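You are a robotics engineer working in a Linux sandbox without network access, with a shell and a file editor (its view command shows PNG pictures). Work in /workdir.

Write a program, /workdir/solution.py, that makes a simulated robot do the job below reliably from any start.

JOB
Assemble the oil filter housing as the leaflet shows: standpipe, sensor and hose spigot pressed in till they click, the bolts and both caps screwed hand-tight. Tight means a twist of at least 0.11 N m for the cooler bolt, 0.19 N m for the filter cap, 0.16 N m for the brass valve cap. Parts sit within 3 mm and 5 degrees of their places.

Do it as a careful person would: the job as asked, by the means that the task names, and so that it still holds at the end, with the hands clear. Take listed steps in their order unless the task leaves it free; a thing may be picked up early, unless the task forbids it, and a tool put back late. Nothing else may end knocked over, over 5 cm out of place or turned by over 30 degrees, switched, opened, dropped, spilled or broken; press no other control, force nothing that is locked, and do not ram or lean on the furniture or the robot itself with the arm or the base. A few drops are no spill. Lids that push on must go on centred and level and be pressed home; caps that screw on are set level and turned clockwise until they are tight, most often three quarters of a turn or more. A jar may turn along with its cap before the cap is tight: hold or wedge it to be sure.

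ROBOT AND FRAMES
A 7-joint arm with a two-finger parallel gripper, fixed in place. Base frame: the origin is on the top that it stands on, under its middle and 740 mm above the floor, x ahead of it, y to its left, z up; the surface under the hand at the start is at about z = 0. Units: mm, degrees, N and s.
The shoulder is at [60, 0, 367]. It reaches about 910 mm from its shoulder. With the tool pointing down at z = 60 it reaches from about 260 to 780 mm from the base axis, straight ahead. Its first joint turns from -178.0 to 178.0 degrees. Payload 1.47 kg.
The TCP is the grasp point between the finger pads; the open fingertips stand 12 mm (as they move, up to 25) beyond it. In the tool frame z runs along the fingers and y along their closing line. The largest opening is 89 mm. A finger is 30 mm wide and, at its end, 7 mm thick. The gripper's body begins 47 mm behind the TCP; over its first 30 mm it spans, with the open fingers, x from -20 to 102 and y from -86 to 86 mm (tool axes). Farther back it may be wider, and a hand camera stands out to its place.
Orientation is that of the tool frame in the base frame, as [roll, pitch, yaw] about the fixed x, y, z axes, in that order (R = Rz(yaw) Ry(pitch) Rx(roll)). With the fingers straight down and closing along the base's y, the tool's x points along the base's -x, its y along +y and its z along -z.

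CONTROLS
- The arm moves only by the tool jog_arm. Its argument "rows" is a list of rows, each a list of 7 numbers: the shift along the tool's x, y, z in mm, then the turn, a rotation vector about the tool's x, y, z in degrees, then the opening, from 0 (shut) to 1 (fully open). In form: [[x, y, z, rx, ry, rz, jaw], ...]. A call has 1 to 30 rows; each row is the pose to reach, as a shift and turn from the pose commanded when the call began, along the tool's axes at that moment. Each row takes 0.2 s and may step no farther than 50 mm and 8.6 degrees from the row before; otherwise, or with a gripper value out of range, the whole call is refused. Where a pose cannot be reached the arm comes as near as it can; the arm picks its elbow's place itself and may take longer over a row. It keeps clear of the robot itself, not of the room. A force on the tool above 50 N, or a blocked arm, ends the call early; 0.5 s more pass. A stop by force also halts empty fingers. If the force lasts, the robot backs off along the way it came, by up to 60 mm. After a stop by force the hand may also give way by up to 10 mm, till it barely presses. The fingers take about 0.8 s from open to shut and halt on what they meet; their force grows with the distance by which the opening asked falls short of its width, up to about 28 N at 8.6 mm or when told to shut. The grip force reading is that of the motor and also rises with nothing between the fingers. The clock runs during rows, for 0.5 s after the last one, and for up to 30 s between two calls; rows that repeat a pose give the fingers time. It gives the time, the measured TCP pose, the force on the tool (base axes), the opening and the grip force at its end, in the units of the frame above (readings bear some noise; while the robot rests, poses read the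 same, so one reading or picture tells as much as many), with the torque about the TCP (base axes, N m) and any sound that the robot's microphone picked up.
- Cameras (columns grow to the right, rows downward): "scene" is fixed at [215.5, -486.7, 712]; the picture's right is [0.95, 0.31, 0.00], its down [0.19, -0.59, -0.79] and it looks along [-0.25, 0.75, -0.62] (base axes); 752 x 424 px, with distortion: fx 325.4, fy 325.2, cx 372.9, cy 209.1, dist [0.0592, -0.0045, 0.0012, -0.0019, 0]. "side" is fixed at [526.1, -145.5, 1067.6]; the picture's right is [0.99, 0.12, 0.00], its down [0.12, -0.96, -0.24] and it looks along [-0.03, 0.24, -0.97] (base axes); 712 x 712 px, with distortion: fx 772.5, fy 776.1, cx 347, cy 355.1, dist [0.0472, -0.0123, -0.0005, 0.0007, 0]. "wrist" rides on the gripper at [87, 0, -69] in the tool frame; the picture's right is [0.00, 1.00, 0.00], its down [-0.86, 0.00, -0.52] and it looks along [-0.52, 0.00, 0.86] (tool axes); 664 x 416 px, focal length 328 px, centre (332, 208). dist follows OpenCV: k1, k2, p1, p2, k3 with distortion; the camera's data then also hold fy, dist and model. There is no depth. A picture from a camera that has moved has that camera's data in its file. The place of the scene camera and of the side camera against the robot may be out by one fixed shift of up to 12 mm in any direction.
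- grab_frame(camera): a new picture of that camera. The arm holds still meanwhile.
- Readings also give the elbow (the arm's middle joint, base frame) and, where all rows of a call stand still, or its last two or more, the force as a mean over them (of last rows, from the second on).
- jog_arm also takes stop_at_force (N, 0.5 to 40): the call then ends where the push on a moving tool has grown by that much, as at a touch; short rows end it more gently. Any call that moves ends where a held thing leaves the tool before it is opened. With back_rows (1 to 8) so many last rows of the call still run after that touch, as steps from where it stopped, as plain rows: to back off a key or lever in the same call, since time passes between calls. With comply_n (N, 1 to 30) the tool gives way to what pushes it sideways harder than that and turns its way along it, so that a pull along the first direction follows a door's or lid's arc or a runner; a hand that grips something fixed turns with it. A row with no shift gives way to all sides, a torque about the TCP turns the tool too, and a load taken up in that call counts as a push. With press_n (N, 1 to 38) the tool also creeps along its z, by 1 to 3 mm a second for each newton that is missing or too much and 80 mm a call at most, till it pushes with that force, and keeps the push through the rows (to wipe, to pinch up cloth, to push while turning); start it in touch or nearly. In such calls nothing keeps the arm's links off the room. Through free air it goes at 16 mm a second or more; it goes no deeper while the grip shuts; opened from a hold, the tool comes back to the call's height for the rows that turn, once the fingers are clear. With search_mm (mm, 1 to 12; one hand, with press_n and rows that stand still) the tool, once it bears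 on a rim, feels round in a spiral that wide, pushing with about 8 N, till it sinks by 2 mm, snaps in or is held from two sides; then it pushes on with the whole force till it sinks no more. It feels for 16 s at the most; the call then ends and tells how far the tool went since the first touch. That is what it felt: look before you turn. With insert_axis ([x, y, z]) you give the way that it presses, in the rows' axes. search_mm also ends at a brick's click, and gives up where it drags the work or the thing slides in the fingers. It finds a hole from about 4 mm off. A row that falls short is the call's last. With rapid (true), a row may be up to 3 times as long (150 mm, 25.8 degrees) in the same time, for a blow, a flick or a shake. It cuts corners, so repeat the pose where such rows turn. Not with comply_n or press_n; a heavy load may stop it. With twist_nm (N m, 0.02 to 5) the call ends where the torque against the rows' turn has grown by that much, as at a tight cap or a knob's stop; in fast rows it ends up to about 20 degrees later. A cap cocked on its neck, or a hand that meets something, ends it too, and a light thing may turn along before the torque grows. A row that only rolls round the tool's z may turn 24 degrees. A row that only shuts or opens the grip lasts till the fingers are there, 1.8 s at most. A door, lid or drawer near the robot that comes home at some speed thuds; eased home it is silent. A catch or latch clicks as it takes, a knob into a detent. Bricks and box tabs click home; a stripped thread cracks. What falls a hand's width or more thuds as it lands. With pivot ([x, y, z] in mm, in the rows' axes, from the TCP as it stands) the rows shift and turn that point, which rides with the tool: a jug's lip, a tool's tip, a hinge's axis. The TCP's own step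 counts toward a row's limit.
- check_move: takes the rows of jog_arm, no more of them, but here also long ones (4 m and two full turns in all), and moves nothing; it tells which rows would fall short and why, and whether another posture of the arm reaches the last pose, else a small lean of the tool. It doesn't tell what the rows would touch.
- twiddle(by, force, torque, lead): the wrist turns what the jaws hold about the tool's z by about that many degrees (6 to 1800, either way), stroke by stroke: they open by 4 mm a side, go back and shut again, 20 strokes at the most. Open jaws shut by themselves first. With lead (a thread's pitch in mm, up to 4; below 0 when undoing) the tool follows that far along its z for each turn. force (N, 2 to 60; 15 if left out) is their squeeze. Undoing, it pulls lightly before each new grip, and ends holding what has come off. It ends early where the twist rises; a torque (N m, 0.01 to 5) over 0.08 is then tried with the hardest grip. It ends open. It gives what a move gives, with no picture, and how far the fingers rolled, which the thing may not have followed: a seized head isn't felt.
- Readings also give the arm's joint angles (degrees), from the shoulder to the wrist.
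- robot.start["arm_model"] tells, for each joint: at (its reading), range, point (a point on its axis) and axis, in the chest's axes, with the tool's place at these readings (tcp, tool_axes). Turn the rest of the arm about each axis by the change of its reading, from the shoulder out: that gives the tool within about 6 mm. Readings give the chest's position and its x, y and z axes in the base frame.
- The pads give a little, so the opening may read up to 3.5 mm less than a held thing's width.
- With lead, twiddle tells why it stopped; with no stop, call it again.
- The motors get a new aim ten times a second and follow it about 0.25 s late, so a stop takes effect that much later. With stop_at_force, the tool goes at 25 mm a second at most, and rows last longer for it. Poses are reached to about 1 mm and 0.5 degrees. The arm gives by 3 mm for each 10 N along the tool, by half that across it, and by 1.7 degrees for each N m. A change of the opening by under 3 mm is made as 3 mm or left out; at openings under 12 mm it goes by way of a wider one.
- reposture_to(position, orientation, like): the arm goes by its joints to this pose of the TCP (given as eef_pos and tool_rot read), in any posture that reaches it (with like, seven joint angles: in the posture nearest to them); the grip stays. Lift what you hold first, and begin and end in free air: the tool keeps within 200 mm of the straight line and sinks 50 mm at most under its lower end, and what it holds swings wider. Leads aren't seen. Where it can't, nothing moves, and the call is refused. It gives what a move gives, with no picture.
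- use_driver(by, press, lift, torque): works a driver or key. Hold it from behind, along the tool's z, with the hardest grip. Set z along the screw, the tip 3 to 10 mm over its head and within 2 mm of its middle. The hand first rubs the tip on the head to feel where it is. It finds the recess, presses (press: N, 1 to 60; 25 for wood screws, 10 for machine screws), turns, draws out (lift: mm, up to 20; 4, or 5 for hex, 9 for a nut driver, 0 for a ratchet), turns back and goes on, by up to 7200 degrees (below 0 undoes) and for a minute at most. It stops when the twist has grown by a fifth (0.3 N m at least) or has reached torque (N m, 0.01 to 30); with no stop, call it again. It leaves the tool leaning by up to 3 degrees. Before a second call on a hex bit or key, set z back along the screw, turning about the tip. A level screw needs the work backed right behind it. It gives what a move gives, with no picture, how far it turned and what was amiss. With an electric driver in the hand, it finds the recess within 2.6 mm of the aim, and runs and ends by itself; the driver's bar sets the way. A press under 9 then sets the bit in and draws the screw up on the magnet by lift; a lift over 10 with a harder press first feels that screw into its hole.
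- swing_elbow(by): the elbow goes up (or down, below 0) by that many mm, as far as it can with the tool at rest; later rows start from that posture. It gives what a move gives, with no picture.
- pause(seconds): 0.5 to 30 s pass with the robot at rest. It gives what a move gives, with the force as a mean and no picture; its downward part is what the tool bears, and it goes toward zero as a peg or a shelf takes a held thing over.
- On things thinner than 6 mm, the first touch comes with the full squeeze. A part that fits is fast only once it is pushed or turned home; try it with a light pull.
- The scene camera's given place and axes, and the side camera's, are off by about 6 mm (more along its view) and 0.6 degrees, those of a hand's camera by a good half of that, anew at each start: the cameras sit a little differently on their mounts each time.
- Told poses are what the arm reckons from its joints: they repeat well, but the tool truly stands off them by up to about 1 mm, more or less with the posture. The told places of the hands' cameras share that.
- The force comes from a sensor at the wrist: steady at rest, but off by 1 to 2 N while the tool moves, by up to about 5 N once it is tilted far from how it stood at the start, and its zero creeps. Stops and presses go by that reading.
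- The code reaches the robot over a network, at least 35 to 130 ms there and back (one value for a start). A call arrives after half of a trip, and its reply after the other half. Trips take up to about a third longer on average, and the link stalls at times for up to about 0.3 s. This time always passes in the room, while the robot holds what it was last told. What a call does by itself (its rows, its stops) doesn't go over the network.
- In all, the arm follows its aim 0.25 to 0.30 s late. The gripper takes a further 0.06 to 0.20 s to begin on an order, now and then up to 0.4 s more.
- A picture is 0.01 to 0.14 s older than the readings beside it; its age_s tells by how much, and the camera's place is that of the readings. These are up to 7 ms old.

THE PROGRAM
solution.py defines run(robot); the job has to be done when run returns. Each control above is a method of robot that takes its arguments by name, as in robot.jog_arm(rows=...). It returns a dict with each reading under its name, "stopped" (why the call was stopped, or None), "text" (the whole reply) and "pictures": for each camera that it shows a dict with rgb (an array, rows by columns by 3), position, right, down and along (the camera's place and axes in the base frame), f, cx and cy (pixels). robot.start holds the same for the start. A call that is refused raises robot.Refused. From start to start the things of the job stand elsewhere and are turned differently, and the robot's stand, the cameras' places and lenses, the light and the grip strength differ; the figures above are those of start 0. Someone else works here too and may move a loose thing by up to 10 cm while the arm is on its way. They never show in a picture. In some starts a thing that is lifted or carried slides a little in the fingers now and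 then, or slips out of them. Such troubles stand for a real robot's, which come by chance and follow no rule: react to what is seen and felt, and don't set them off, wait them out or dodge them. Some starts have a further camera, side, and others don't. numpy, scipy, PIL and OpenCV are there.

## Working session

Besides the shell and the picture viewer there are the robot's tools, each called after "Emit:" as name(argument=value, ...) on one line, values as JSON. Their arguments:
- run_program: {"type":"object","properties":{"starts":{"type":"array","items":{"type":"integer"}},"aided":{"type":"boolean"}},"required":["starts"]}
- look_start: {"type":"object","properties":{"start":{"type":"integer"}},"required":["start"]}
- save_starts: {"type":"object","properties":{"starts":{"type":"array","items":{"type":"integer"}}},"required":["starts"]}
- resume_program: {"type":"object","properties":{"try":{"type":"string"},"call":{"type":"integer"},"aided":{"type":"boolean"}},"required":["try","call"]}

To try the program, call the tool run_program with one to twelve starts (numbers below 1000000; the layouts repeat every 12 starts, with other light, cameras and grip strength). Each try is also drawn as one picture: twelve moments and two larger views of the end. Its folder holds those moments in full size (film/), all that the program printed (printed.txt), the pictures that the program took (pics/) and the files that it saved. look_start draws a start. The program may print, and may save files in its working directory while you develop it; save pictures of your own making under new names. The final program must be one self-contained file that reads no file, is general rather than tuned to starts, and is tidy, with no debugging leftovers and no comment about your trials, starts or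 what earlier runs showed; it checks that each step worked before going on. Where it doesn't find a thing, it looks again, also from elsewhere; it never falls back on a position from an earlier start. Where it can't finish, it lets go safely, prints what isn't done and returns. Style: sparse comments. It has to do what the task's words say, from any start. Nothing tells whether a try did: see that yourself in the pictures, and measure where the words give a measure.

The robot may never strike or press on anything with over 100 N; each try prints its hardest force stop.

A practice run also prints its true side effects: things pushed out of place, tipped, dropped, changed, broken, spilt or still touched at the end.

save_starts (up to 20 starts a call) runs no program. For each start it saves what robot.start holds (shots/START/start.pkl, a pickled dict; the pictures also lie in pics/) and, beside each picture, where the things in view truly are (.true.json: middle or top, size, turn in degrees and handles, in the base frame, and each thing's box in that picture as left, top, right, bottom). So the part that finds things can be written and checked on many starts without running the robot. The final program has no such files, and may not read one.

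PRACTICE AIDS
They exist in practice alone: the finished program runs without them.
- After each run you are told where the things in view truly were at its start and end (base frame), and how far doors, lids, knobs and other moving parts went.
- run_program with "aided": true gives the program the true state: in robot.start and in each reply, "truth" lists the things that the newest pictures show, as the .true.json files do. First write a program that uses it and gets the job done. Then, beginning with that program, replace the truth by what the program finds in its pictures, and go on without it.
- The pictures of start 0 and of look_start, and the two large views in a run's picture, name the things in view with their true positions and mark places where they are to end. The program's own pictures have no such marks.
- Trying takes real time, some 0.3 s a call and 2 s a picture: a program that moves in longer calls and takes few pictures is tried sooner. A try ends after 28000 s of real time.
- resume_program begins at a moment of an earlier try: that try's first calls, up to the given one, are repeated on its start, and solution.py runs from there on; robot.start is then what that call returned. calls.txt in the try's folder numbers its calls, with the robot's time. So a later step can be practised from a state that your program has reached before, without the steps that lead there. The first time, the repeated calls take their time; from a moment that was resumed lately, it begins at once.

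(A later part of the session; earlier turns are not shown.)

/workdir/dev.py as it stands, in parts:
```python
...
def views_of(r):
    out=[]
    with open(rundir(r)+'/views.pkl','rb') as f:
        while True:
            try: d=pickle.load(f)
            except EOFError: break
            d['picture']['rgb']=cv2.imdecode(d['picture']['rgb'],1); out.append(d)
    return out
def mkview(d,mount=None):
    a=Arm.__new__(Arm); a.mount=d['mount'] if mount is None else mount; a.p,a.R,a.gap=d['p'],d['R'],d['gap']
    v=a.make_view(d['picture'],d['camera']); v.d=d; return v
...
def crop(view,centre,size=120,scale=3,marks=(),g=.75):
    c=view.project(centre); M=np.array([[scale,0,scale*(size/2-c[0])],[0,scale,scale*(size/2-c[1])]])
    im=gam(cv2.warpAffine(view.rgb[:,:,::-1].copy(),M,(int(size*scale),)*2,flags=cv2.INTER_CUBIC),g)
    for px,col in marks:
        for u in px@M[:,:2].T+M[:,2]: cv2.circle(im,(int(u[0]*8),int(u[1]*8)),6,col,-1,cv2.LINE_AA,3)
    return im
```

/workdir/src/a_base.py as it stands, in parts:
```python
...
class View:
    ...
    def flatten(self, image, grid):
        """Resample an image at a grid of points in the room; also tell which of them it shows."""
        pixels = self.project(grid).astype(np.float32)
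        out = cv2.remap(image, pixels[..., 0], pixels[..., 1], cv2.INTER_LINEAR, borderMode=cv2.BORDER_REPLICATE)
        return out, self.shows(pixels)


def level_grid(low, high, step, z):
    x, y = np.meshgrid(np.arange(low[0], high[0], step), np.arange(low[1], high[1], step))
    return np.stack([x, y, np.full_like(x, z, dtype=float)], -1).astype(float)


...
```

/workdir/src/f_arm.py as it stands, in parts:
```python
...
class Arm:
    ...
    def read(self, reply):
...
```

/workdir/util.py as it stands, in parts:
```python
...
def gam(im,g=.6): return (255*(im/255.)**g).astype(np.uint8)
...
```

Emit:
run_program(starts=[12,14,15,16,17,18,19,21,22,23], aided=true)

```text
start 12: the program ran to its end; ended at 76 s after 58 calls; force stops 0; side effects: none; picture: runs/010_start12/film.png
truly, at the start (base frame, mm): large orange seal middle [649.0, 110.0, 33.0], turned 8.0 degrees; small green seal middle [756.0, 125.0, 33.0], turned 8.0 degrees; small green seal middle [809.0, 133.0, 33.0], turned 8.0 degrees; large orange seal middle [703.0, 118.0, 33.0], turned 8.0 degrees; new oil cooler middle [436.0, -46.0, 24.0], turned -153.0 degrees; oil filter middle [257.0, 327.0, 36.0], turned -23.0 degrees; valve piston middle [635.0, 213.0, 35.0], turned 8.0 degrees; valve spring middle [795.0, 236.0, 31.0], turned 8.0 degrees; cooler bolt middle [603.0, 10.0, 9.0], turned 128.0 degrees; cooler bolt middle [736.0, 36.0, 9.0], turned 68.0 degrees; cooler bolt middle [417.0, 267.0, 9.0], turned -37.0 degrees; cooler bolt middle [652.0, 353.0, 9.0], turned -141.0 degrees; white standpipe middle [353.0, 300.0, 13.0], turned 8.0 degrees; filter cap middle [179.0, 198.0, 31.0], turned 58.0 degrees; brass valve cap middle [734.0, 280.0, 48.0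], turned 8.0 degrees; oil pressure sensor middle [588.0, 204.0, 11.0], turned 115.0 degrees
truly, at the end (base frame, mm): large orange seal middle [649.0, 110.0, 33.0], turned 8.0 degrees; small green seal middle [756.0, 125.0, 33.0], turned 8.0 degrees; small green seal middle [809.0, 133.0, 33.0], turned 8.0 degrees; large orange seal middle [703.0, 118.0, 33.0], turned 8.0 degrees; new oil cooler middle [436.0, -46.0, 24.0], turned -153.0 degrees; oil filter middle [257.0, 327.0, 36.0], turned -23.0 degrees; valve piston middle [635.0, 213.0, 35.0], turned 8.0 degrees; valve spring middle [795.0, 236.0, 31.0], turned 8.0 degrees; cooler bolt middle [603.0, 10.0, 9.0], turned 128.0 degrees; cooler bolt middle [736.0, 36.0, 9.0], turned 68.0 degrees; cooler bolt middle [417.0, 267.0, 9.0], turned -37.0 degrees; cooler bolt middle [652.0, 353.0, 9.0], turned -141.0 degrees; white standpipe middle [353.0, 300.0, 13.0], turned 8.0 degrees; filter cap middle [179.0, 198.0, 31.0], turned 58.0 degrees; brass valve cap middle [734.0, 280.0, 48.0], turned 8.0 degrees; oil pressure sensor middle [588.0, 204.0, 11.0], turned 115.0 degrees
[0] rack 1.0
[2] housing 1.0 [453.99 185.81   0.  ] -2.5
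leaflet score 0.66
[4] leaflet [-25.36 220.94   0.  ] 2.032008770610121
calibration [-1.2  -1.24 -1.78 -0.4   0.79 -0.89 -0.04 -0.5  -0.56  3.31] 5 0.6208213555957361 0.42908363100316715
[18] housing [453.95 185.31   0.  ] 0.8080312839683144
[18] survey -400 -170 there is no line of sight
[38] new oil cooler 14
[41] oil filter 15
[44] cooler bolt 16
[46] cooler bolt 17
[49] cooler bolt 18
[51] cooler bolt 19
[53] white standpipe 20
[55] filter cap 21
[58] oil pressure sensor 22

start 14: the program ran to its end; ended at 67 s after 55 calls; force stops 0; side effects: none; picture: runs/010_start14/film.png
truly, at the start (base frame, mm): large orange seal middle [383.0, 203.0, 33.0], turned -180.0 degrees; small green seal middle [275.0, 203.0, 33.0], turned 180.0 degrees; small green seal middle [221.0, 203.0, 33.0], turned 180.0 degrees; large orange seal middle [329.0, 203.0, 33.0], turned -180.0 degrees; new oil cooler middle [864.0, 232.0, 24.0], turned -145.0 degrees; oil filter middle [839.0, -56.0, 36.0], turned 135.0 degrees; valve piston middle [383.0, 99.0, 35.0], turned 180.0 degrees; valve spring middle [221.0, 99.0, 31.0], turned 180.0 degrees; cooler bolt middle [401.0, 278.0, 9.0], turned 139.0 degrees; cooler bolt middle [277.0, 257.0, 9.0], turned -5.0 degrees; cooler bolt middle [514.0, 273.0, 9.0], turned 80.0 degrees; cooler bolt middle [409.0, -33.0, 9.0], turned 67.0 degrees; white standpipe middle [431.0, 109.0, 13.0], turned 153.0 degrees; filter cap middle [741.0, 2.0, 31.0], turned -9.0 degrees; brass valve cap middle [275.0, 47.0, 48.0], turned -180.0 degrees; oil pressure sensor middle [622.0, -35.0, 11.0], turned -71.0 degrees
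truly, at the end (base frame, mm): large orange seal middle [383.0, 203.0, 33.0], turned -180.0 degrees; small green seal middle [275.0, 203.0, 33.0], turned 180.0 degrees; small green seal middle [221.0, 203.0, 33.0], turned 180.0 degrees; large orange seal middle [329.0, 203.0, 33.0], turned -180.0 degrees; new oil cooler middle [864.0, 232.0, 24.0], turned -145.0 degrees; oil filter middle [839.0, -56.0, 36.0], turned 135.0 degrees; valve piston middle [383.0, 99.0, 35.0], turned 180.0 degrees; valve spring middle [221.0, 99.0, 31.0], turned 180.0 degrees; cooler bolt middle [401.0, 278.0, 9.0], turned 139.0 degrees; cooler bolt middle [277.0, 257.0, 9.0], turned -5.0 degrees; cooler bolt middle [514.0, 273.0, 9.0], turned 80.0 degrees; cooler bolt middle [409.0, -33.0, 9.0], turned 67.0 degrees; white standpipe middle [431.0, 109.0, 13.0], turned 153.0 degrees; filter cap middle [741.0, 2.0, 31.0], turned -9.0 degrees; brass valve cap middle [275.0, 47.0, 48.0], turned -180.0 degrees; oil pressure sensor middle [622.0, -35.0, 11.0], turned -71.0 degrees
[0] rack 1.0
[2] housing 1.0 [545.33 114.74   0.  ] 177.5
leaflet score 0.64
[4] leaflet [-18.83 214.94   0.  ] -1.3559463238818807
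calibration [-0.94 -2.4  -2.55 -0.25  0.11 -0.19 -0.23  0.96 -0.24  2.51] 5 0.5625017834656914 0.23155803124986526
[17] housing [545.1  115.71   0.  ] 180.00913348292087
[37] new oil cooler 15
[39] oil filter 16
[42] cooler bolt 17
[44] cooler bolt 18
[46] cooler bolt 19
[49] cooler bolt 20
[51] white standpipe 21
[53] filter cap 22
[55] oil pressure sensor 23

start 15: the program ran to its end; ended at 78 s after 59 calls; force stops 0; side effects: none; picture: runs/010_start15/film.png
truly, at the start (base frame, mm): large orange seal middle [505.0, -271.0, 33.0], turned -42.0 degrees; small green seal middle [585.0, -343.0, 33.0], turned -42.0 degrees; small green seal middle [625.0, -379.0, 33.0], turned -42.0 degrees; large orange seal middle [545.0, -307.0, 33.0], turned -42.0 degrees; new oil cooler middle [236.0, -126.0, 24.0], turned -45.0 degrees; oil filter middle [440.0, 8.0, 36.0], turned 48.0 degrees; valve piston middle [575.0, -194.0, 35.0], turned -42.0 degrees; valve spring middle [695.0, -302.0, 31.0], turned -42.0 degrees; cooler bolt middle [533.0, -437.0, 9.0], turned 108.0 degrees; cooler bolt middle [577.0, -61.0, 9.0], turned -25.0 degrees; cooler bolt middle [364.0, -323.0, 9.0], turned -131.0 degrees; cooler bolt middle [751.0, -388.0, 9.0], turned 4.0 degrees; white standpipe middle [755.0, -195.0, 13.0], turned -162.0 degrees; filter cap middle [222.0, 192.0, 31.0], turned -108.0 degrees; brass valve cap middle [690.0, -227.0, 48.0], turned -42.0 degrees; oil pressure sensor middle [512.0, -103.0, 19.0], turned 139.0 degrees
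truly, at the end (base frame, mm): large orange seal middle [505.0, -271.0, 33.0], turned -42.0 degrees; small green seal middle [585.0, -343.0, 33.0], turned -42.0 degrees; small green seal middle [625.0, -379.0, 33.0], turned -42.0 degrees; large orange seal middle [545.0, -307.0, 33.0], turned -42.0 degrees; new oil cooler middle [236.0, -126.0, 24.0], turned -45.0 degrees; oil filter middle [440.0, 8.0, 36.0], turned 48.0 degrees; valve piston middle [575.0, -194.0, 35.0], turned -42.0 degrees; valve spring middle [695.0, -302.0, 31.0], turned -42.0 degrees; cooler bolt middle [533.0, -437.0, 9.0], turned 108.0 degrees; cooler bolt middle [577.0, -61.0, 9.0], turned -25.0 degrees; cooler bolt middle [364.0, -323.0, 9.0], turned -131.0 degrees; cooler bolt middle [751.0, -388.0, 9.0], turned 4.0 degrees; white standpipe middle [755.0, -195.0, 13.0], turned -162.0 degrees; filter cap middle [222.0, 192.0, 31.0], turned -108.0 degrees; brass valve cap middle [690.0, -227.0, 48.0], turned -42.0 degrees; oil pressure sensor middle [512.0, -103.0, 19.0], turned 139.0 degrees
[0] rack 1.0
[3] housing 1.0 [ 452.97 -120.76    0.  ] 314.0
leaflet score 0.65
[5] leaflet [-147.06  194.65    0.  ] -357.2625310103477
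calibration [ 1.01  2.02  3.95  0.11 -0.07  0.06 -0.25  0.24 -0.31  1.11] 5 0.26920985667102804 0.19851047691384202
[17] housing [ 452.72 -120.52    0.  ] 315.11134998765243
[17] survey -400 -170 there is no line of sight
[36] new oil cooler 14
[38] oil filter 15
[41] cooler bolt 16
[43] cooler bolt 17
[45] cooler bolt 18
[47] cooler bolt 19
[50] white standpipe 20
[56] filter cap 21
[59] oil pressure sensor 22

start 16: the program ran to its end; ended at 74 s after 58 calls; force stops 0; side effects: none; picture: runs/010_start16/film.png
truly, at the start (base frame, mm): large orange seal middle [596.0, 158.0, 33.0], turned -6.0 degrees; small green seal middle [703.0, 147.0, 33.0], turned -6.0 degrees; small green seal middle [757.0, 141.0, 33.0], turned -6.0 degrees; large orange seal middle [650.0, 153.0, 33.0], turned -6.0 degrees; new oil cooler middle [236.0, 376.0, 24.0], turned -12.0 degrees; oil filter middle [371.0, 359.0, 36.0], turned -16.0 degrees; valve piston middle [607.0, 262.0, 35.0], turned -6.0 degrees; valve spring middle [768.0, 244.0, 31.0], turned -6.0 degrees; cooler bolt middle [480.0, 293.0, 17.0], turned 145.0 degrees; cooler bolt middle [570.0, -13.0, 9.0], turned 88.0 degrees; cooler bolt middle [660.0, 441.0, 9.0], turned -30.0 degrees; cooler bolt middle [836.0, 230.0, 9.0], turned -107.0 degrees; white standpipe middle [608.0, 59.0, 13.0], turned 91.0 degrees; filter cap middle [297.0, 92.0, 31.0], turned 30.0 degrees; brass valve cap middle [720.0, 302.0, 48.0], turned -6.0 degrees; oil pressure sensor middle [442.0, 312.0, 11.0], turned 43.0 degrees
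truly, at the end (base frame, mm): large orange seal middle [596.0, 158.0, 33.0], turned -6.0 degrees; small green seal middle [703.0, 147.0, 33.0], turned -6.0 degrees; small green seal middle [757.0, 141.0, 33.0], turned -6.0 degrees; large orange seal middle [650.0, 153.0, 33.0], turned -6.0 degrees; new oil cooler middle [236.0, 376.0, 24.0], turned -12.0 degrees; oil filter middle [371.0, 359.0, 36.0], turned -16.0 degrees; valve piston middle [607.0, 262.0, 35.0], turned -6.0 degrees; valve spring middle [768.0, 244.0, 31.0], turned -6.0 degrees; cooler bolt middle [480.0, 293.0, 17.0], turned 145.0 degrees; cooler bolt middle [570.0, -13.0, 9.0], turned 88.0 degrees; cooler bolt middle [660.0, 441.0, 9.0], turned -30.0 degrees; cooler bolt middle [836.0, 230.0, 9.0], turned -107.0 degrees; white standpipe middle [608.0, 59.0, 13.0], turned 91.0 degrees; filter cap middle [297.0, 92.0, 31.0], turned 30.0 degrees; brass valve cap middle [720.0, 302.0, 48.0], turned -6.0 degrees; oil pressure sensor middle [442.0, 312.0, 11.0], turned 43.0 degrees
[0] rack 1.0
[3] housing 1.0 [449.27 232.98   0.  ] 359.0
leaflet score 0.71
[6] leaflet [-143.28  223.51    0.  ] -358.04688744565846
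calibration [ 0.97 -2.99 -2.07 -0.13  0.32 -0.14  5.56  1.42 -0.1   1.02] 5 0.2589873698336482 0.18518064459755293
[21] housing [454.83 234.41   0.  ] 360.0204854939005
[21] survey -400 -170 there is no line of sight
[38] new oil cooler 14
[40] oil filter 15
[42] cooler bolt 16
[44] cooler bolt 17
[47] cooler bolt 18
[50] cooler bolt 19
[53] white standpipe 20
[56] filter cap 21
[58] oil pressure sensor 22

start 17: the program ran to its end; ended at 64 s after 52 calls; force stops 0; side effects: none; picture: runs/010_start17/film.png
truly, at the start (base frame, mm): large orange seal middle [517.0, 197.0, 33.0], turned 0.0 degrees; small green seal middle [625.0, 197.0, 33.0], turned 0.0 degrees; small green seal middle [679.0, 197.0, 33.0], turned 0.0 degrees; large orange seal middle [571.0, 197.0, 33.0], turned 0.0 degrees; new oil cooler middle [-43.0, 356.0, 24.0], turned 145.0 degrees; oil filter middle [361.0, 421.0, 36.0], turned -143.0 degrees; valve piston middle [517.0, 301.0, 35.0], turned 0.0 degrees; valve spring middle [679.0, 301.0, 31.0], turned 0.0 degrees; cooler bolt middle [512.0, 134.0, 7.0], turned 81.0 degrees; cooler bolt middle [291.0, 129.0, 9.0], turned 172.0 degrees; cooler bolt middle [473.0, 415.0, 9.0], turned 97.0 degrees; cooler bolt middle [551.0, 426.0, 9.0], turned -143.0 degrees; white standpipe middle [498.0, 88.0, 13.0], turned -171.0 degrees; filter cap middle [223.0, 378.0, 31.0], turned 144.0 degrees; brass valve cap middle [625.0, 353.0, 48.0], turned 0.0 degrees; oil pressure sensor middle [716.0, 148.0, 11.0], turned 83.0 degrees
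truly, at the end (base frame, mm): large orange seal middle [517.0, 197.0, 33.0], turned 0.0 degrees; small green seal middle [625.0, 197.0, 33.0], turned 0.0 degrees; small green seal middle [679.0, 197.0, 33.0], turned 0.0 degrees; large orange seal middle [571.0, 197.0, 33.0], turned 0.0 degrees; new oil cooler middle [-43.0, 356.0, 24.0], turned 145.0 degrees; oil filter middle [361.0, 421.0, 36.0], turned -143.0 degrees; valve piston middle [517.0, 301.0, 35.0], turned 0.0 degrees; valve spring middle [679.0, 301.0, 31.0], turned 0.0 degrees; cooler bolt middle [512.0, 134.0, 7.0], turned 81.0 degrees; cooler bolt middle [291.0, 129.0, 9.0], turned 172.0 degrees; cooler bolt middle [473.0, 415.0, 9.0], turned 97.0 degrees; cooler bolt middle [551.0, 426.0, 9.0], turned -143.0 degrees; white standpipe middle [498.0, 88.0, 13.0], turned -171.0 degrees; filter cap middle [223.0, 378.0, 31.0], turned 144.0 degrees; brass valve cap middle [625.0, 353.0, 48.0], turned 0.0 degrees; oil pressure sensor middle [716.0, 148.0, 11.0], turned 83.0 degrees
[0] rack 1.0
[2] housing 1.0 [354. 283.   0.] -2.5
leaflet score 0.57
[4] leaflet [-152.3   218.65    0.  ] 3.16634481560391
calibration [-0.29 -0.78 -1.52  0.05  0.06 -0.21  0.93  1.85 -0.52  2.5 ] 5 0.24079460522199297 0.08460431173707558
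[16] housing [354.93 284.85   0.  ] -0.0008187604152642969
[16] survey -400 -170 there is no line of sight
[33] new oil cooler 14
[36] oil filter 15
[38] cooler bolt 16
[40] cooler bolt 17
[42] cooler bolt 18
[44] cooler bolt 19
[46] white standpipe 20
[49] filter cap 21
[52] oil pressure sensor 22

start 18: the program ran to its end; ended at 75 s after 61 calls; force stops 0; side effects: none; picture: runs/010_start18/film.png
truly, at the start (base frame, mm): large orange seal middle [470.0, -262.0, 33.0], turned -45.0 degrees; small green seal middle [546.0, -338.0, 33.0], turned -45.0 degrees; small green seal middle [584.0, -376.0, 33.0], turned -45.0 degrees; large orange seal middle [508.0, -300.0, 33.0], turned -45.0 degrees; new oil cooler middle [167.0, -145.0, 24.0], turned -152.0 degrees; oil filter middle [247.0, 110.0, 36.0], turned 81.0 degrees; valve piston middle [543.0, -188.0, 35.0], turned -45.0 degrees; valve spring middle [658.0, -303.0, 31.0], turned -45.0 degrees; cooler bolt middle [537.0, -41.0, 9.0], turned 169.0 degrees; cooler bolt middle [345.0, -266.0, 9.0], turned 8.0 degrees; cooler bolt middle [603.0, -65.0, 9.0], turned -45.0 degrees; cooler bolt middle [571.0, -498.0, 9.0], turned 166.0 degrees; white standpipe middle [402.0, -248.0, 13.0], turned -76.0 degrees; filter cap middle [225.0, 330.0, 31.0], turned 97.0 degrees; brass valve cap middle [656.0, -228.0, 48.0], turned -45.0 degrees; oil pressure sensor middle [441.0, 53.0, 11.0], turned -59.0 degrees
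truly, at the end (base frame, mm): large orange seal middle [541.0, -253.0, 33.0], turned -47.0 degrees; small green seal middle [546.0, -338.0, 33.0], turned -45.0 degrees; small green seal middle [584.0, -376.0, 33.0], turned -45.0 degrees; large orange seal middle [508.0, -300.0, 33.0], turned -45.0 degrees; new oil cooler middle [167.0, -145.0, 24.0], turned -152.0 degrees; oil filter middle [247.0, 110.0, 36.0], turned 81.0 degrees; valve piston middle [543.0, -188.0, 35.0], turned -45.0 degrees; valve spring middle [658.0, -303.0, 31.0], turned -45.0 degrees; cooler bolt middle [537.0, -41.0, 9.0], turned 169.0 degrees; cooler bolt middle [345.0, -266.0, 9.0], turned 8.0 degrees; cooler bolt middle [603.0, -65.0, 9.0], turned -45.0 degrees; cooler bolt middle [571.0, -498.0, 9.0], turned 166.0 degrees; white standpipe middle [402.0, -248.0, 13.0], turned -76.0 degrees; filter cap middle [225.0, 330.0, 31.0], turned 97.0 degrees; brass valve cap middle [656.0, -228.0, 48.0], turned -45.0 degrees; oil pressure sensor middle [441.0, 53.0, 11.0], turned -59.0 degrees
[0] rack 1.0
[3] housing 0.9950962066650391 [416.11 -80.22   0.  ] 315.5
leaflet score 0.68
[5] leaflet [-114.02  215.98    0.  ] -365.7072615143922
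calibration [ 3.5   5.77 -0.61 -0.03  0.18 -0.01  0.51 -5.13  0.17 -0.36] 5 0.26536992353519223 0.34241337680621914
[17] housing [416.61 -85.35   0.  ] 315.137073697198
[17] survey -400 -170 there is no line of sight
[37] new oil cooler 14
[40] oil filter 15
[43] cooler bolt 16
[45] cooler bolt 17
[47] cooler bolt 18
[50] cooler bolt 19
[52] white standpipe 20
[57] filter cap 21
[61] oil pressure sensor 22

start 19: the program ran to its end; ended at 81 s after 62 calls; force stops 0; side effects: none; picture: runs/010_start19/film.png
truly, at the start (base frame, mm): large orange seal middle [576.0, 100.0, 33.0], turned 0.0 degrees; small green seal middle [684.0, 100.0, 33.0], turned 0.0 degrees; small green seal middle [738.0, 100.0, 33.0], turned 0.0 degrees; large orange seal middle [630.0, 100.0, 33.0], turned 0.0 degrees; new oil cooler middle [290.0, -49.0, 24.0], turned 89.0 degrees; oil filter middle [118.0, 305.0, 36.0], turned 154.0 degrees; valve piston middle [576.0, 204.0, 35.0], turned 0.0 degrees; valve spring middle [738.0, 204.0, 31.0], turned 0.0 degrees; cooler bolt middle [640.0, -69.0, 9.0], turned 106.0 degrees; cooler bolt middle [683.0, 383.0, 9.0], turned -29.0 degrees; cooler bolt middle [522.0, 135.0, 7.0], turned 14.0 degrees; cooler bolt middle [504.0, 178.0, 11.0], turned -10.0 degrees; white standpipe middle [823.0, 192.0, 13.0], turned -31.0 degrees; filter cap middle [5.0, 394.0, 31.0], turned 11.0 degrees; brass valve cap middle [684.0, 256.0, 48.0], turned 0.0 degrees; oil pressure sensor middle [469.0, 265.0, 11.0], turned 106.0 degrees
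truly, at the end (base frame, mm): large orange seal middle [576.0, 100.0, 33.0], turned 0.0 degrees; small green seal middle [684.0, 100.0, 33.0], turned 0.0 degrees; small green seal middle [738.0, 100.0, 33.0], turned 0.0 degrees; large orange seal middle [630.0, 100.0, 33.0], turned 0.0 degrees; new oil cooler middle [290.0, -49.0, 24.0], turned 89.0 degrees; oil filter middle [118.0, 305.0, 36.0], turned 154.0 degrees; valve piston middle [576.0, 204.0, 35.0], turned 0.0 degrees; valve spring middle [738.0, 204.0, 31.0], turned 0.0 degrees; cooler bolt middle [640.0, -69.0, 9.0], turned 106.0 degrees; cooler bolt middle [683.0, 383.0, 9.0], turned -29.0 degrees; cooler bolt middle [522.0, 135.0, 7.0], turned 14.0 degrees; cooler bolt middle [504.0, 178.0, 11.0], turned -10.0 degrees; white standpipe middle [823.0, 192.0, 13.0], turned -31.0 degrees; filter cap middle [5.0, 394.0, 31.0], turned 11.0 degrees; brass valve cap middle [684.0, 256.0, 48.0], turned 0.0 degrees; oil pressure sensor middle [469.0, 265.0, 11.0], turned 106.0 degrees
[0] rack 1.0
[2] housing 1.0 [402. 185.   0.] -2.5
leaflet score 0.61
[5] leaflet [-24.89 181.54   0.  ] -3.9472834251962583
calibration [-1.01 -0.2  -4.83 -0.27  0.51  0.01  2.14 -0.88 -0.42  2.26] 5 0.24199114495849694 0.11219113007715201
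[16] housing [404.14 184.12   0.  ] -0.23612953426196492
[16] survey -400 -170 there is no line of sight
[35] new oil cooler 14
[38] oil filter 15
[41] cooler bolt 16
[44] cooler bolt 17
[47] cooler bolt 18
[49] cooler bolt 19
[51] white standpipe 20
[57] filter cap 21
[62] oil pressure sensor 22

start 21: the program ran to its end; ended at 77 s after 58 calls; force stops 0; side effects: none; picture: runs/010_start21/film.png
truly, at the start (base frame, mm): large orange seal middle [567.0, 197.0, 33.0], turned 0.0 degrees; small green seal middle [675.0, 197.0, 33.0], turned 0.0 degrees; small green seal middle [729.0, 197.0, 33.0], turned 0.0 degrees; large orange seal middle [621.0, 197.0, 33.0], turned 0.0 degrees; new oil cooler middle [63.0, 274.0, 24.0], turned 24.0 degrees; oil filter middle [352.0, 101.0, 36.0], turned -106.0 degrees; valve piston middle [567.0, 301.0, 35.0], turned 0.0 degrees; valve spring middle [729.0, 301.0, 31.0], turned 0.0 degrees; cooler bolt middle [341.0, 173.0, 9.0], turned -90.0 degrees; cooler bolt middle [607.0, 546.0, 9.0], turned 51.0 degrees; cooler bolt middle [718.0, 137.0, 9.0], turned 24.0 degrees; cooler bolt middle [381.0, 412.0, 9.0], turned 47.0 degrees; white standpipe middle [521.0, 262.0, 13.0], turned 179.0 degrees; filter cap middle [255.0, 376.0, 31.0], turned -93.0 degrees; brass valve cap middle [675.0, 353.0, 48.0], turned 0.0 degrees; oil pressure sensor middle [810.0, 261.0, 11.0], turned 133.0 degrees
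truly, at the end (base frame, mm): large orange seal middle [567.0, 197.0, 33.0], turned 0.0 degrees; small green seal middle [675.0, 197.0, 33.0], turned 0.0 degrees; small green seal middle [729.0, 197.0, 33.0], turned 0.0 degrees; large orange seal middle [621.0, 197.0, 33.0], turned 0.0 degrees; new oil cooler middle [-12.0, 309.0, 24.0], turned 23.0 degrees; oil filter middle [352.0, 101.0, 36.0], turned -106.0 degrees; valve piston middle [567.0, 301.0, 35.0], turned 0.0 degrees; valve spring middle [729.0, 301.0, 31.0], turned 0.0 degrees; cooler bolt middle [341.0, 173.0, 9.0], turned -90.0 degrees; cooler bolt middle [607.0, 546.0, 9.0], turned 51.0 degrees; cooler bolt middle [718.0, 137.0, 9.0], turned 24.0 degrees; cooler bolt middle [381.0, 412.0, 9.0], turned 47.0 degrees; white standpipe middle [521.0, 262.0, 13.0], turned 179.0 degrees; filter cap middle [255.0, 376.0, 31.0], turned -93.0 degrees; brass valve cap middle [675.0, 353.0, 48.0], turned 0.0 degrees; oil pressure sensor middle [810.0, 261.0, 11.0], turned 133.0 degrees
[0] rack 1.0
[5] housing 1.0 [408. 279.   0.] 0.5
leaflet score 0.68
[8] leaflet [-157.89  201.39    0.  ] -0.15184112419644852
calibration [-5.11 -0.66  0.38 -0.2   0.04 -0.   -2.41  6.26 -0.28 -0.33] 5 0.2795441741024708 0.2222948891812623
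[21] housing [405.59 285.26   0.  ] 0.1723556908732763
[21] survey -400 -170 there is no line of sight
[38] new oil cooler 14
[41] oil filter 15
[43] cooler bolt 16
[46] cooler bolt 17
[48] cooler bolt 18
[51] cooler bolt 19
[53] white standpipe 20
[55] filter cap 21
[58] oil pressure sensor 22

start 22: the program ran to its end; ended at 100 s after 77 calls; force stops 0; side effects: none; picture: runs/010_start22/film.png
truly, at the start (base frame, mm): large orange seal middle [417.0, 197.0, 33.0], turned 0.0 degrees; small green seal middle [525.0, 197.0, 33.0], turned 0.0 degrees; small green seal middle [579.0, 197.0, 33.0], turned 0.0 degrees; large orange seal middle [471.0, 197.0, 33.0], turned 0.0 degrees; new oil cooler middle [14.0, 393.0, 24.0], turned 3.0 degrees; oil filter middle [226.0, 415.0, 36.0], turned -45.0 degrees; valve piston middle [417.0, 301.0, 35.0], turned 0.0 degrees; valve spring middle [579.0, 301.0, 31.0], turned 0.0 degrees; cooler bolt middle [216.0, 366.0, 9.0], turned -84.0 degrees; cooler bolt middle [564.0, 110.0, 9.0], turned -155.0 degrees; cooler bolt middle [529.0, 440.0, 9.0], turned 31.0 degrees; cooler bolt middle [655.0, 324.0, 9.0], turned 123.0 degrees; white standpipe middle [359.0, 365.0, 13.0], turned 54.0 degrees; filter cap middle [-160.0, 391.0, 31.0], turned -33.0 degrees; brass valve cap middle [525.0, 353.0, 48.0], turned 0.0 degrees; oil pressure sensor middle [666.0, 241.0, 11.0], turned 177.0 degrees
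truly, at the end (base frame, mm): large orange seal middle [417.0, 197.0, 33.0], turned 0.0 degrees; small green seal middle [525.0, 197.0, 33.0], turned 0.0 degrees; small green seal middle [579.0, 197.0, 33.0], turned 0.0 degrees; large orange seal middle [471.0, 197.0, 33.0], turned 0.0 degrees; new oil cooler middle [14.0, 393.0, 24.0], turned 3.0 degrees; oil filter middle [226.0, 415.0, 36.0], turned -45.0 degrees; valve piston middle [417.0, 301.0, 35.0], turned 0.0 degrees; valve spring middle [579.0, 301.0, 31.0], turned 0.0 degrees; cooler bolt middle [216.0, 366.0, 9.0], turned -84.0 degrees; cooler bolt middle [564.0, 110.0, 9.0], turned -155.0 degrees; cooler bolt middle [529.0, 440.0, 9.0], turned 31.0 degrees; cooler bolt middle [655.0, 324.0, 9.0], turned 123.0 degrees; white standpipe middle [359.0, 365.0, 13.0], turned 54.0 degrees; filter cap middle [-160.0, 391.0, 31.0], turned -33.0 degrees; brass valve cap middle [525.0, 353.0, 48.0], turned 0.0 degrees; oil pressure sensor middle [666.0, 241.0, 11.0], turned 177.0 degrees
[0] rack 0.9534592628479004
[2] housing 1.0 [252. 281.   0.] -1.0
leaflet score 0.64
[4] leaflet [-54.85 200.28   0.  ] 2.2907334276371145
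calibration [-0.72 -0.27 -1.21  0.08  0.42 -0.13  2.93  3.61 -0.24  1.08] 5 0.2626506976976326 0.16519539060982102
[19] housing [254.93 284.61   0.  ] 0.08208687451825059
[52] new oil cooler 15
[54] oil filter 16
[56] cooler bolt 17
[59] cooler bolt 18
[62] cooler bolt 19
[65] cooler bolt 20
[68] white standpipe 21
[71] filter cap 22
[77] oil pressure sensor 23

start 23: the program ran to its end; ended at 79 s after 64 calls; force stops 0; side effects: none; picture: runs/010_start23/film.png
truly, at the start (base frame, mm): large orange seal middle [628.0, 79.0, 33.0], turned 0.0 degrees; small green seal middle [736.0, 79.0, 33.0], turned 0.0 degrees; small green seal middle [790.0, 78.0, 33.0], turned 0.0 degrees; large orange seal middle [682.0, 79.0, 33.0], turned 0.0 degrees; new oil cooler middle [209.0, 113.0, 24.0], turned 27.0 degrees; oil filter middle [248.0, 257.0, 36.0], turned 21.0 degrees; valve piston middle [628.0, 183.0, 35.0], turned 0.0 degrees; valve spring middle [790.0, 182.0, 31.0], turned 0.0 degrees; cooler bolt middle [369.0, 186.0, 17.0], turned 171.0 degrees; cooler bolt middle [865.0, 129.0, 9.0], turned -120.0 degrees; cooler bolt middle [475.0, 315.0, 9.0], turned -101.0 degrees; cooler bolt middle [751.0, 358.0, 9.0], turned -112.0 degrees; white standpipe middle [747.0, -17.0, 13.0], turned 70.0 degrees; filter cap middle [52.0, 308.0, 31.0], turned 25.0 degrees; brass valve cap middle [736.0, 235.0, 48.0], turned 0.0 degrees; oil pressure sensor middle [761.0, 27.0, 11.0], turned -55.0 degrees
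truly, at the end (base frame, mm): large orange seal middle [628.0, 79.0, 33.0], turned 0.0 degrees; small green seal middle [736.0, 79.0, 33.0], turned 0.0 degrees; small green seal middle [790.0, 78.0, 33.0], turned 0.0 degrees; large orange seal middle [682.0, 79.0, 33.0], turned 0.0 degrees; new oil cooler middle [209.0, 113.0, 24.0], turned 27.0 degrees; oil filter middle [248.0, 257.0, 36.0], turned 21.0 degrees; valve piston middle [628.0, 183.0, 35.0], turned 0.0 degrees; valve spring middle [790.0, 182.0, 31.0], turned 0.0 degrees; cooler bolt middle [369.0, 186.0, 17.0], turned 171.0 degrees; cooler bolt middle [865.0, 129.0, 9.0], turned -120.0 degrees; cooler bolt middle [475.0, 315.0, 9.0], turned -101.0 degrees; cooler bolt middle [751.0, 358.0, 9.0], turned -112.0 degrees; white standpipe middle [747.0, -17.0, 13.0], turned 70.0 degrees; filter cap middle [52.0, 308.0, 31.0], turned 25.0 degrees; brass valve cap middle [736.0, 235.0, 48.0], turned 0.0 degrees; oil pressure sensor middle [761.0, 27.0, 11.0], turned -55.0 degrees
[0] rack 0.8333333333333334
[3] housing 1.0 [506. 235.   0.] 0.5
leaflet score 0.63
[6] leaflet [ 19.45 178.99   0.  ] 12.707884742357788
calibration [ 1.11 -0.55 -8.14 -0.4   0.08 -0.08 -0.85  0.15 -1.21 -0.47] 5 0.28951064556350387 0.12500110894558925
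[18] housing [505.15 235.15   0.  ] 0.029819666116711274
[39] new oil cooler 15
[41] oil filter 16
[43] cooler bolt 17
[46] cooler bolt 18
[49] cooler bolt 19
[51] cooler bolt 20
[53] white standpipe 21
[58] filter cap 22
[64] oil pressure sensor 23
```

```bash
cd /workdir; grep -h DEVIATED runs/010_*/trace.txt | cut -c1-260; cat > /tmp/a.py <<'E'
exec(open('/workdir/dev.py').read())
D=views_of('/workdir/runs/010_start12')
ims=[gam(d['picture']['rgb'][:,:,::-1].copy(),.8) for d in D[2:14]]
for i,im in enumerate(ims): cv2.putText(im,str(i+2),(5,25),0,.8,(0,255,255),2)
rows=[np.hstack(ims[i:i+3]) for i in range(0,12,3)]
cv2.imwrite('v/a.png',cv2.resize(np.vstack(rows),None,fx=.8,fy=.8,interpolation=cv2.INTER_AREA))
E
python3 /tmp/a.py
```

```text
   DEVIATED 54 from [   8.4   -2.4   16.8  105.8   24.6   63.5 -125.5] like [   0.5    -1.8    34.68  132.49   11.33   79.06 -148.69] got [  14.    -1.7   21.3  132.6   10.9   79.  -148.3]
   DEVIATED 16 from [ 36.7   2.1 -13.3 146.   11.   28.6  67.8] like [ 44.79   4.93 -25.32 141.17  31.19  36.24 136.  ] got [ 34.7   4.5 -15.4 141.4  30.3  35.6 136.7]
   DEVIATED 59 from [ 42.9   9.6  14.4 119.6 -15.8  70.8 132.4] like [ 36.8    2.98 -15.31 121.87 -15.81  71.12 116.35] got [ 23.5   2.8  -2.1 122.  -16.5  71.2 116.9]
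   DEVIATED 48 from [103.6   4.3  -3.2 128.5  -1.2  53.3  67.1] like [114.51  -3.27  -9.79 139.44  17.8   39.35  -2.63] got [102.8  -3.1   1.8 139.2  18.9  39.7  -3.4]
   DEVIATED 72 from [ 82.1  16.1  27.3 135.8  19.4  30.5 -87.1] like [ 83.25  -1.52   2.17 137.02   5.67  25.54 -62.58] got [ 71.8  -1.6  13.5 136.9   6.2  25.7 -63. ]
   DEVIATED 38 from [  24.     7.    25.9  137.1    7.3   60.6 -147.7] like [  22.99    2.88    6.86  152.63    5.12   51.22 -152.  ] got [  13.6    3.1   16.1  152.5    4.4   51.2 -151.4]
```

View /workdir/v/a.png

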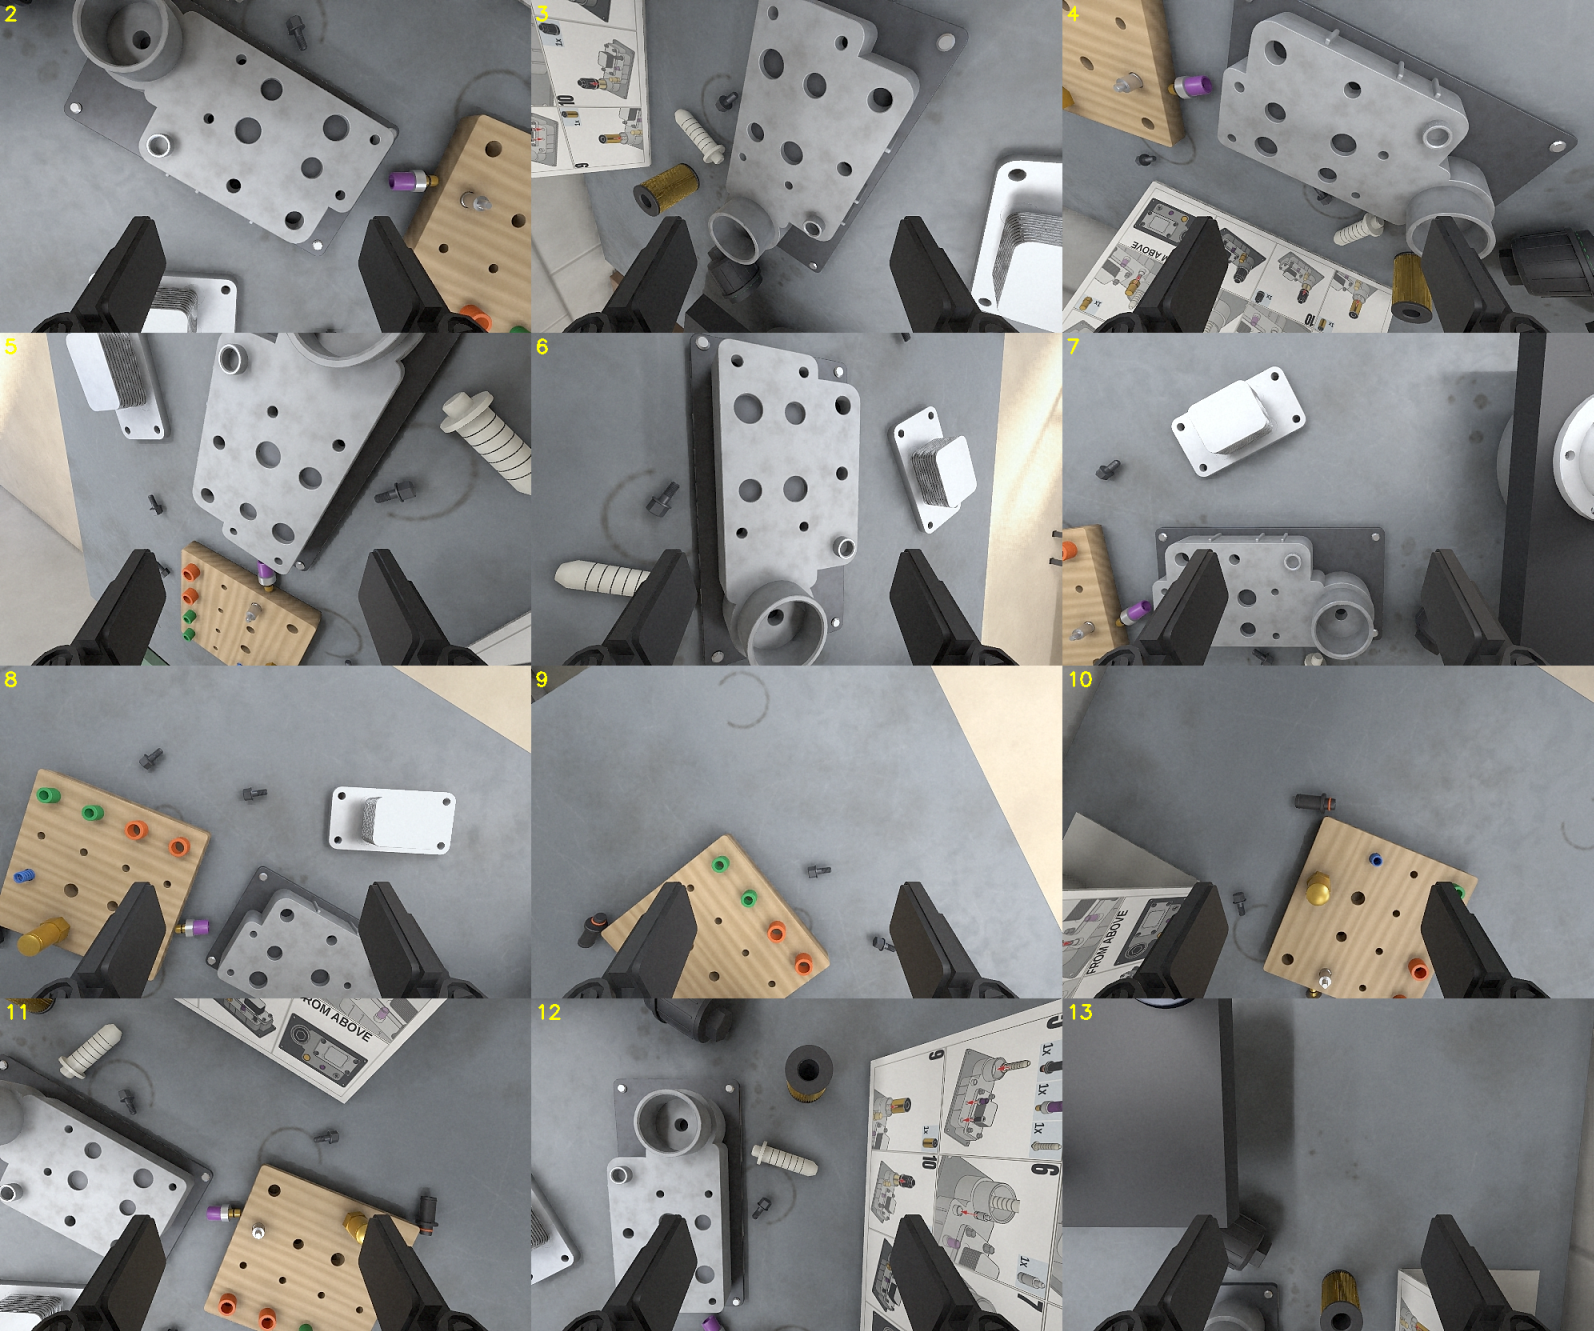

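```bash
cd /workdir && cat >> dev.py <<'E'
SURVEY={int(r.split('start')[1]):r for r in sorted(glob.glob('/workdir/runs/009_*')+glob.glob('/workdir/runs/010_*'))}
def grid_of(ims,n):
    ims=list(ims)+[np.zeros_like(ims[0])]*(-len(ims)%n)
    return np.vstack([np.hstack(ims[i:i+n]) for i in range(0,len(ims),n)])
def label(im,t):
    cv2.putText(im,str(t),(3,14),0,.45,(0,255,255),1,cv2.LINE_AA); return im
E
cat > /tmp/a.py <<'E'
exec(open('/workdir/dev.py').read())
ims=[]
for s in sorted(SURVEY):
    D=views_of(SURVEY[s])
    for d,t in zip(D[-7:-3],[t for t in D[-7]['truth'] if t['name']=='cooler bolt']):
        v=mkview(d); ims.append(label(crop(v,np.array(t['centre']),80,2.4),f"{s} z{t['centre'][2]:.0f} t{t.get('tilt')}"))
cv2.imwrite('v/a.png',grid_of(ims,8))
print(D[-7]['truth'][8])
E
python3 /tmp/a.py
```

```text
{'name': 'cooler bolt', 'centre': [369.0, 186.0, 17.0], 'size': [17.0, 17.0, 30.0], 'yaw': 171.0, 'tilt': 90, 'foot_top_z': [8.0, 25.0]}
```

View /workdir/v/a.png

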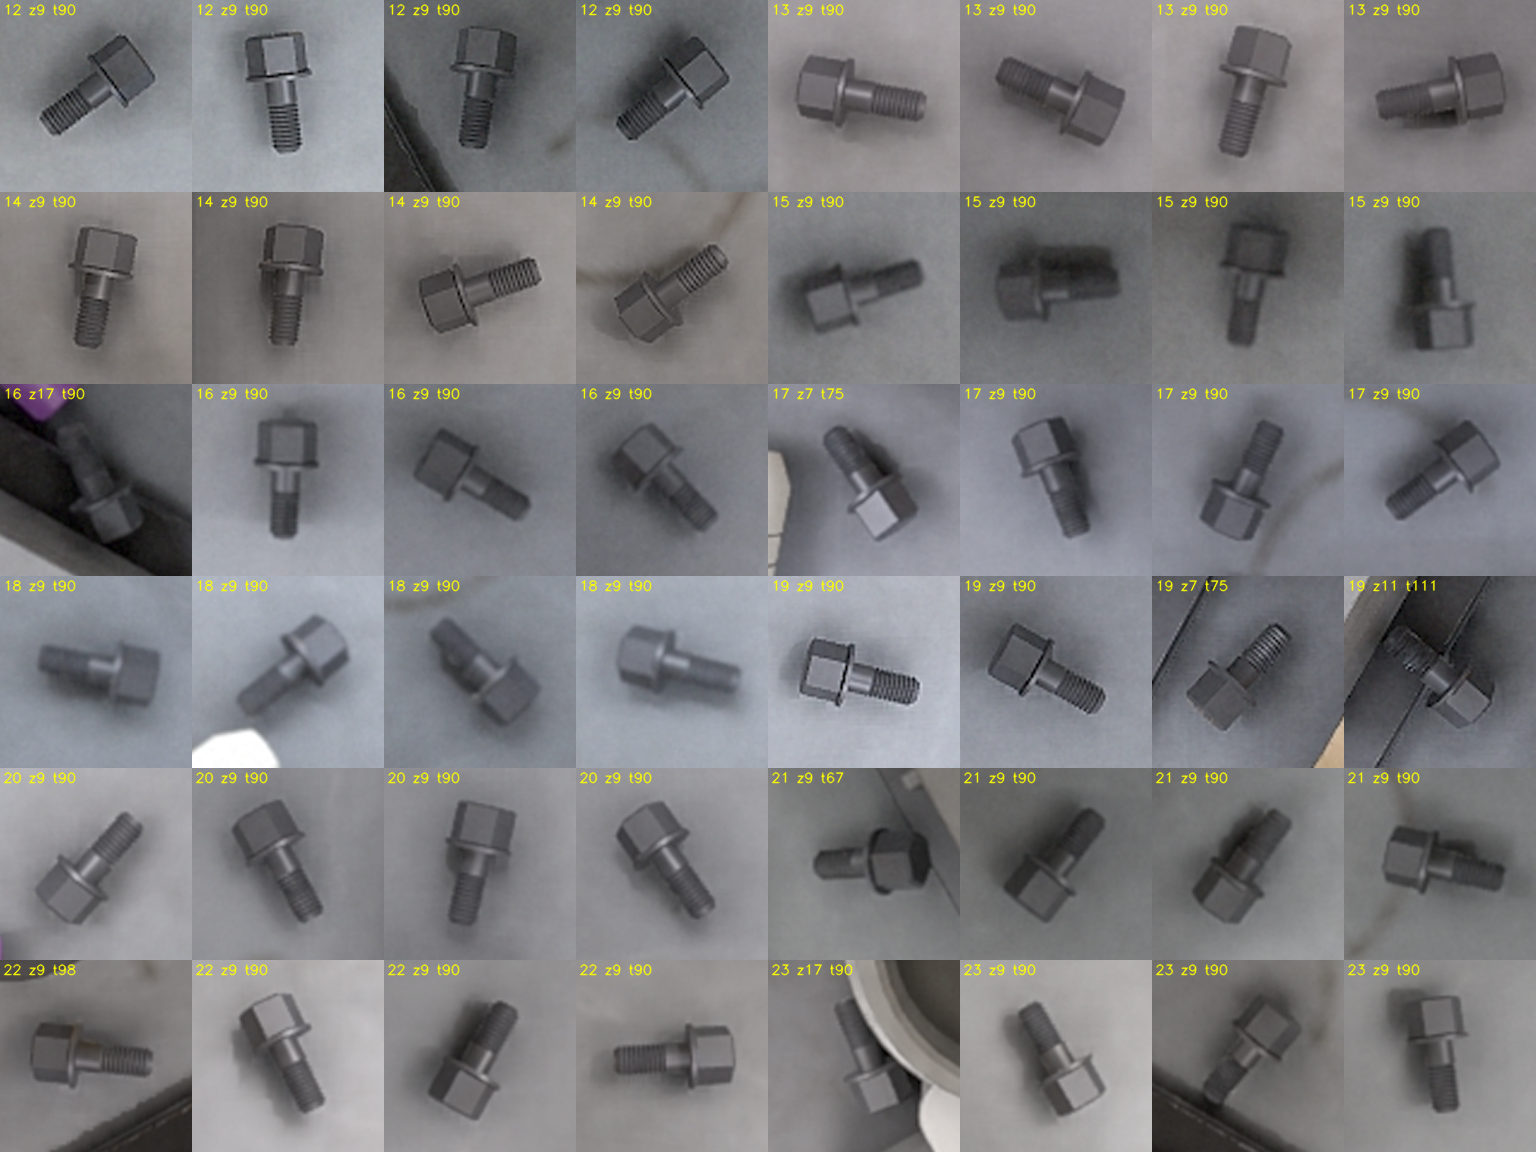

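```bash
cd /workdir && cat > /tmp/a.py <<'E'
exec(open('/workdir/dev.py').read())
D=views_of(SURVEY[20])
ims=[]
def rectify(v,c,z,half=45,st=0.15):
    g=level_grid((c[0]-half,c[1]-half),(c[0]+half,c[1]+half),st,z)
    im,_=v.flatten(v.rgb[:,:,::-1].copy(),g); im=gam(im,.55)
    for k in range(-40,41,10):
        u=int((k+half)/st); cv2.line(im,(u,0),(u,8),(0,255,255),1); cv2.line(im,(0,u),(8,u),(0,255,255),1)
    return im
v=mkview(D[23]); 
ray=v.axes@np.array([(128*1.04-332)/328,(117*1.04-208)/328,1]); c=v.eye+ray*(12-v.eye[2])/ray[2]; print(c)
for i in (17,23,9,8):
    v=mkview(D[i]); print(i,v.eye-c); ims.append(rectify(v,c,12))
cv2.imwrite('v/a.png',grid_of(ims,2))
E
python3 /tmp/a.py
```

```text
[163.04 216.08  12.  ]
17 [ 95.25  19.99 189.04]
23 [ 69.2  115.47 190.66]
9 [ 95.09 141.05 333.69]
8 [-87.1  193.81 232.03]
```

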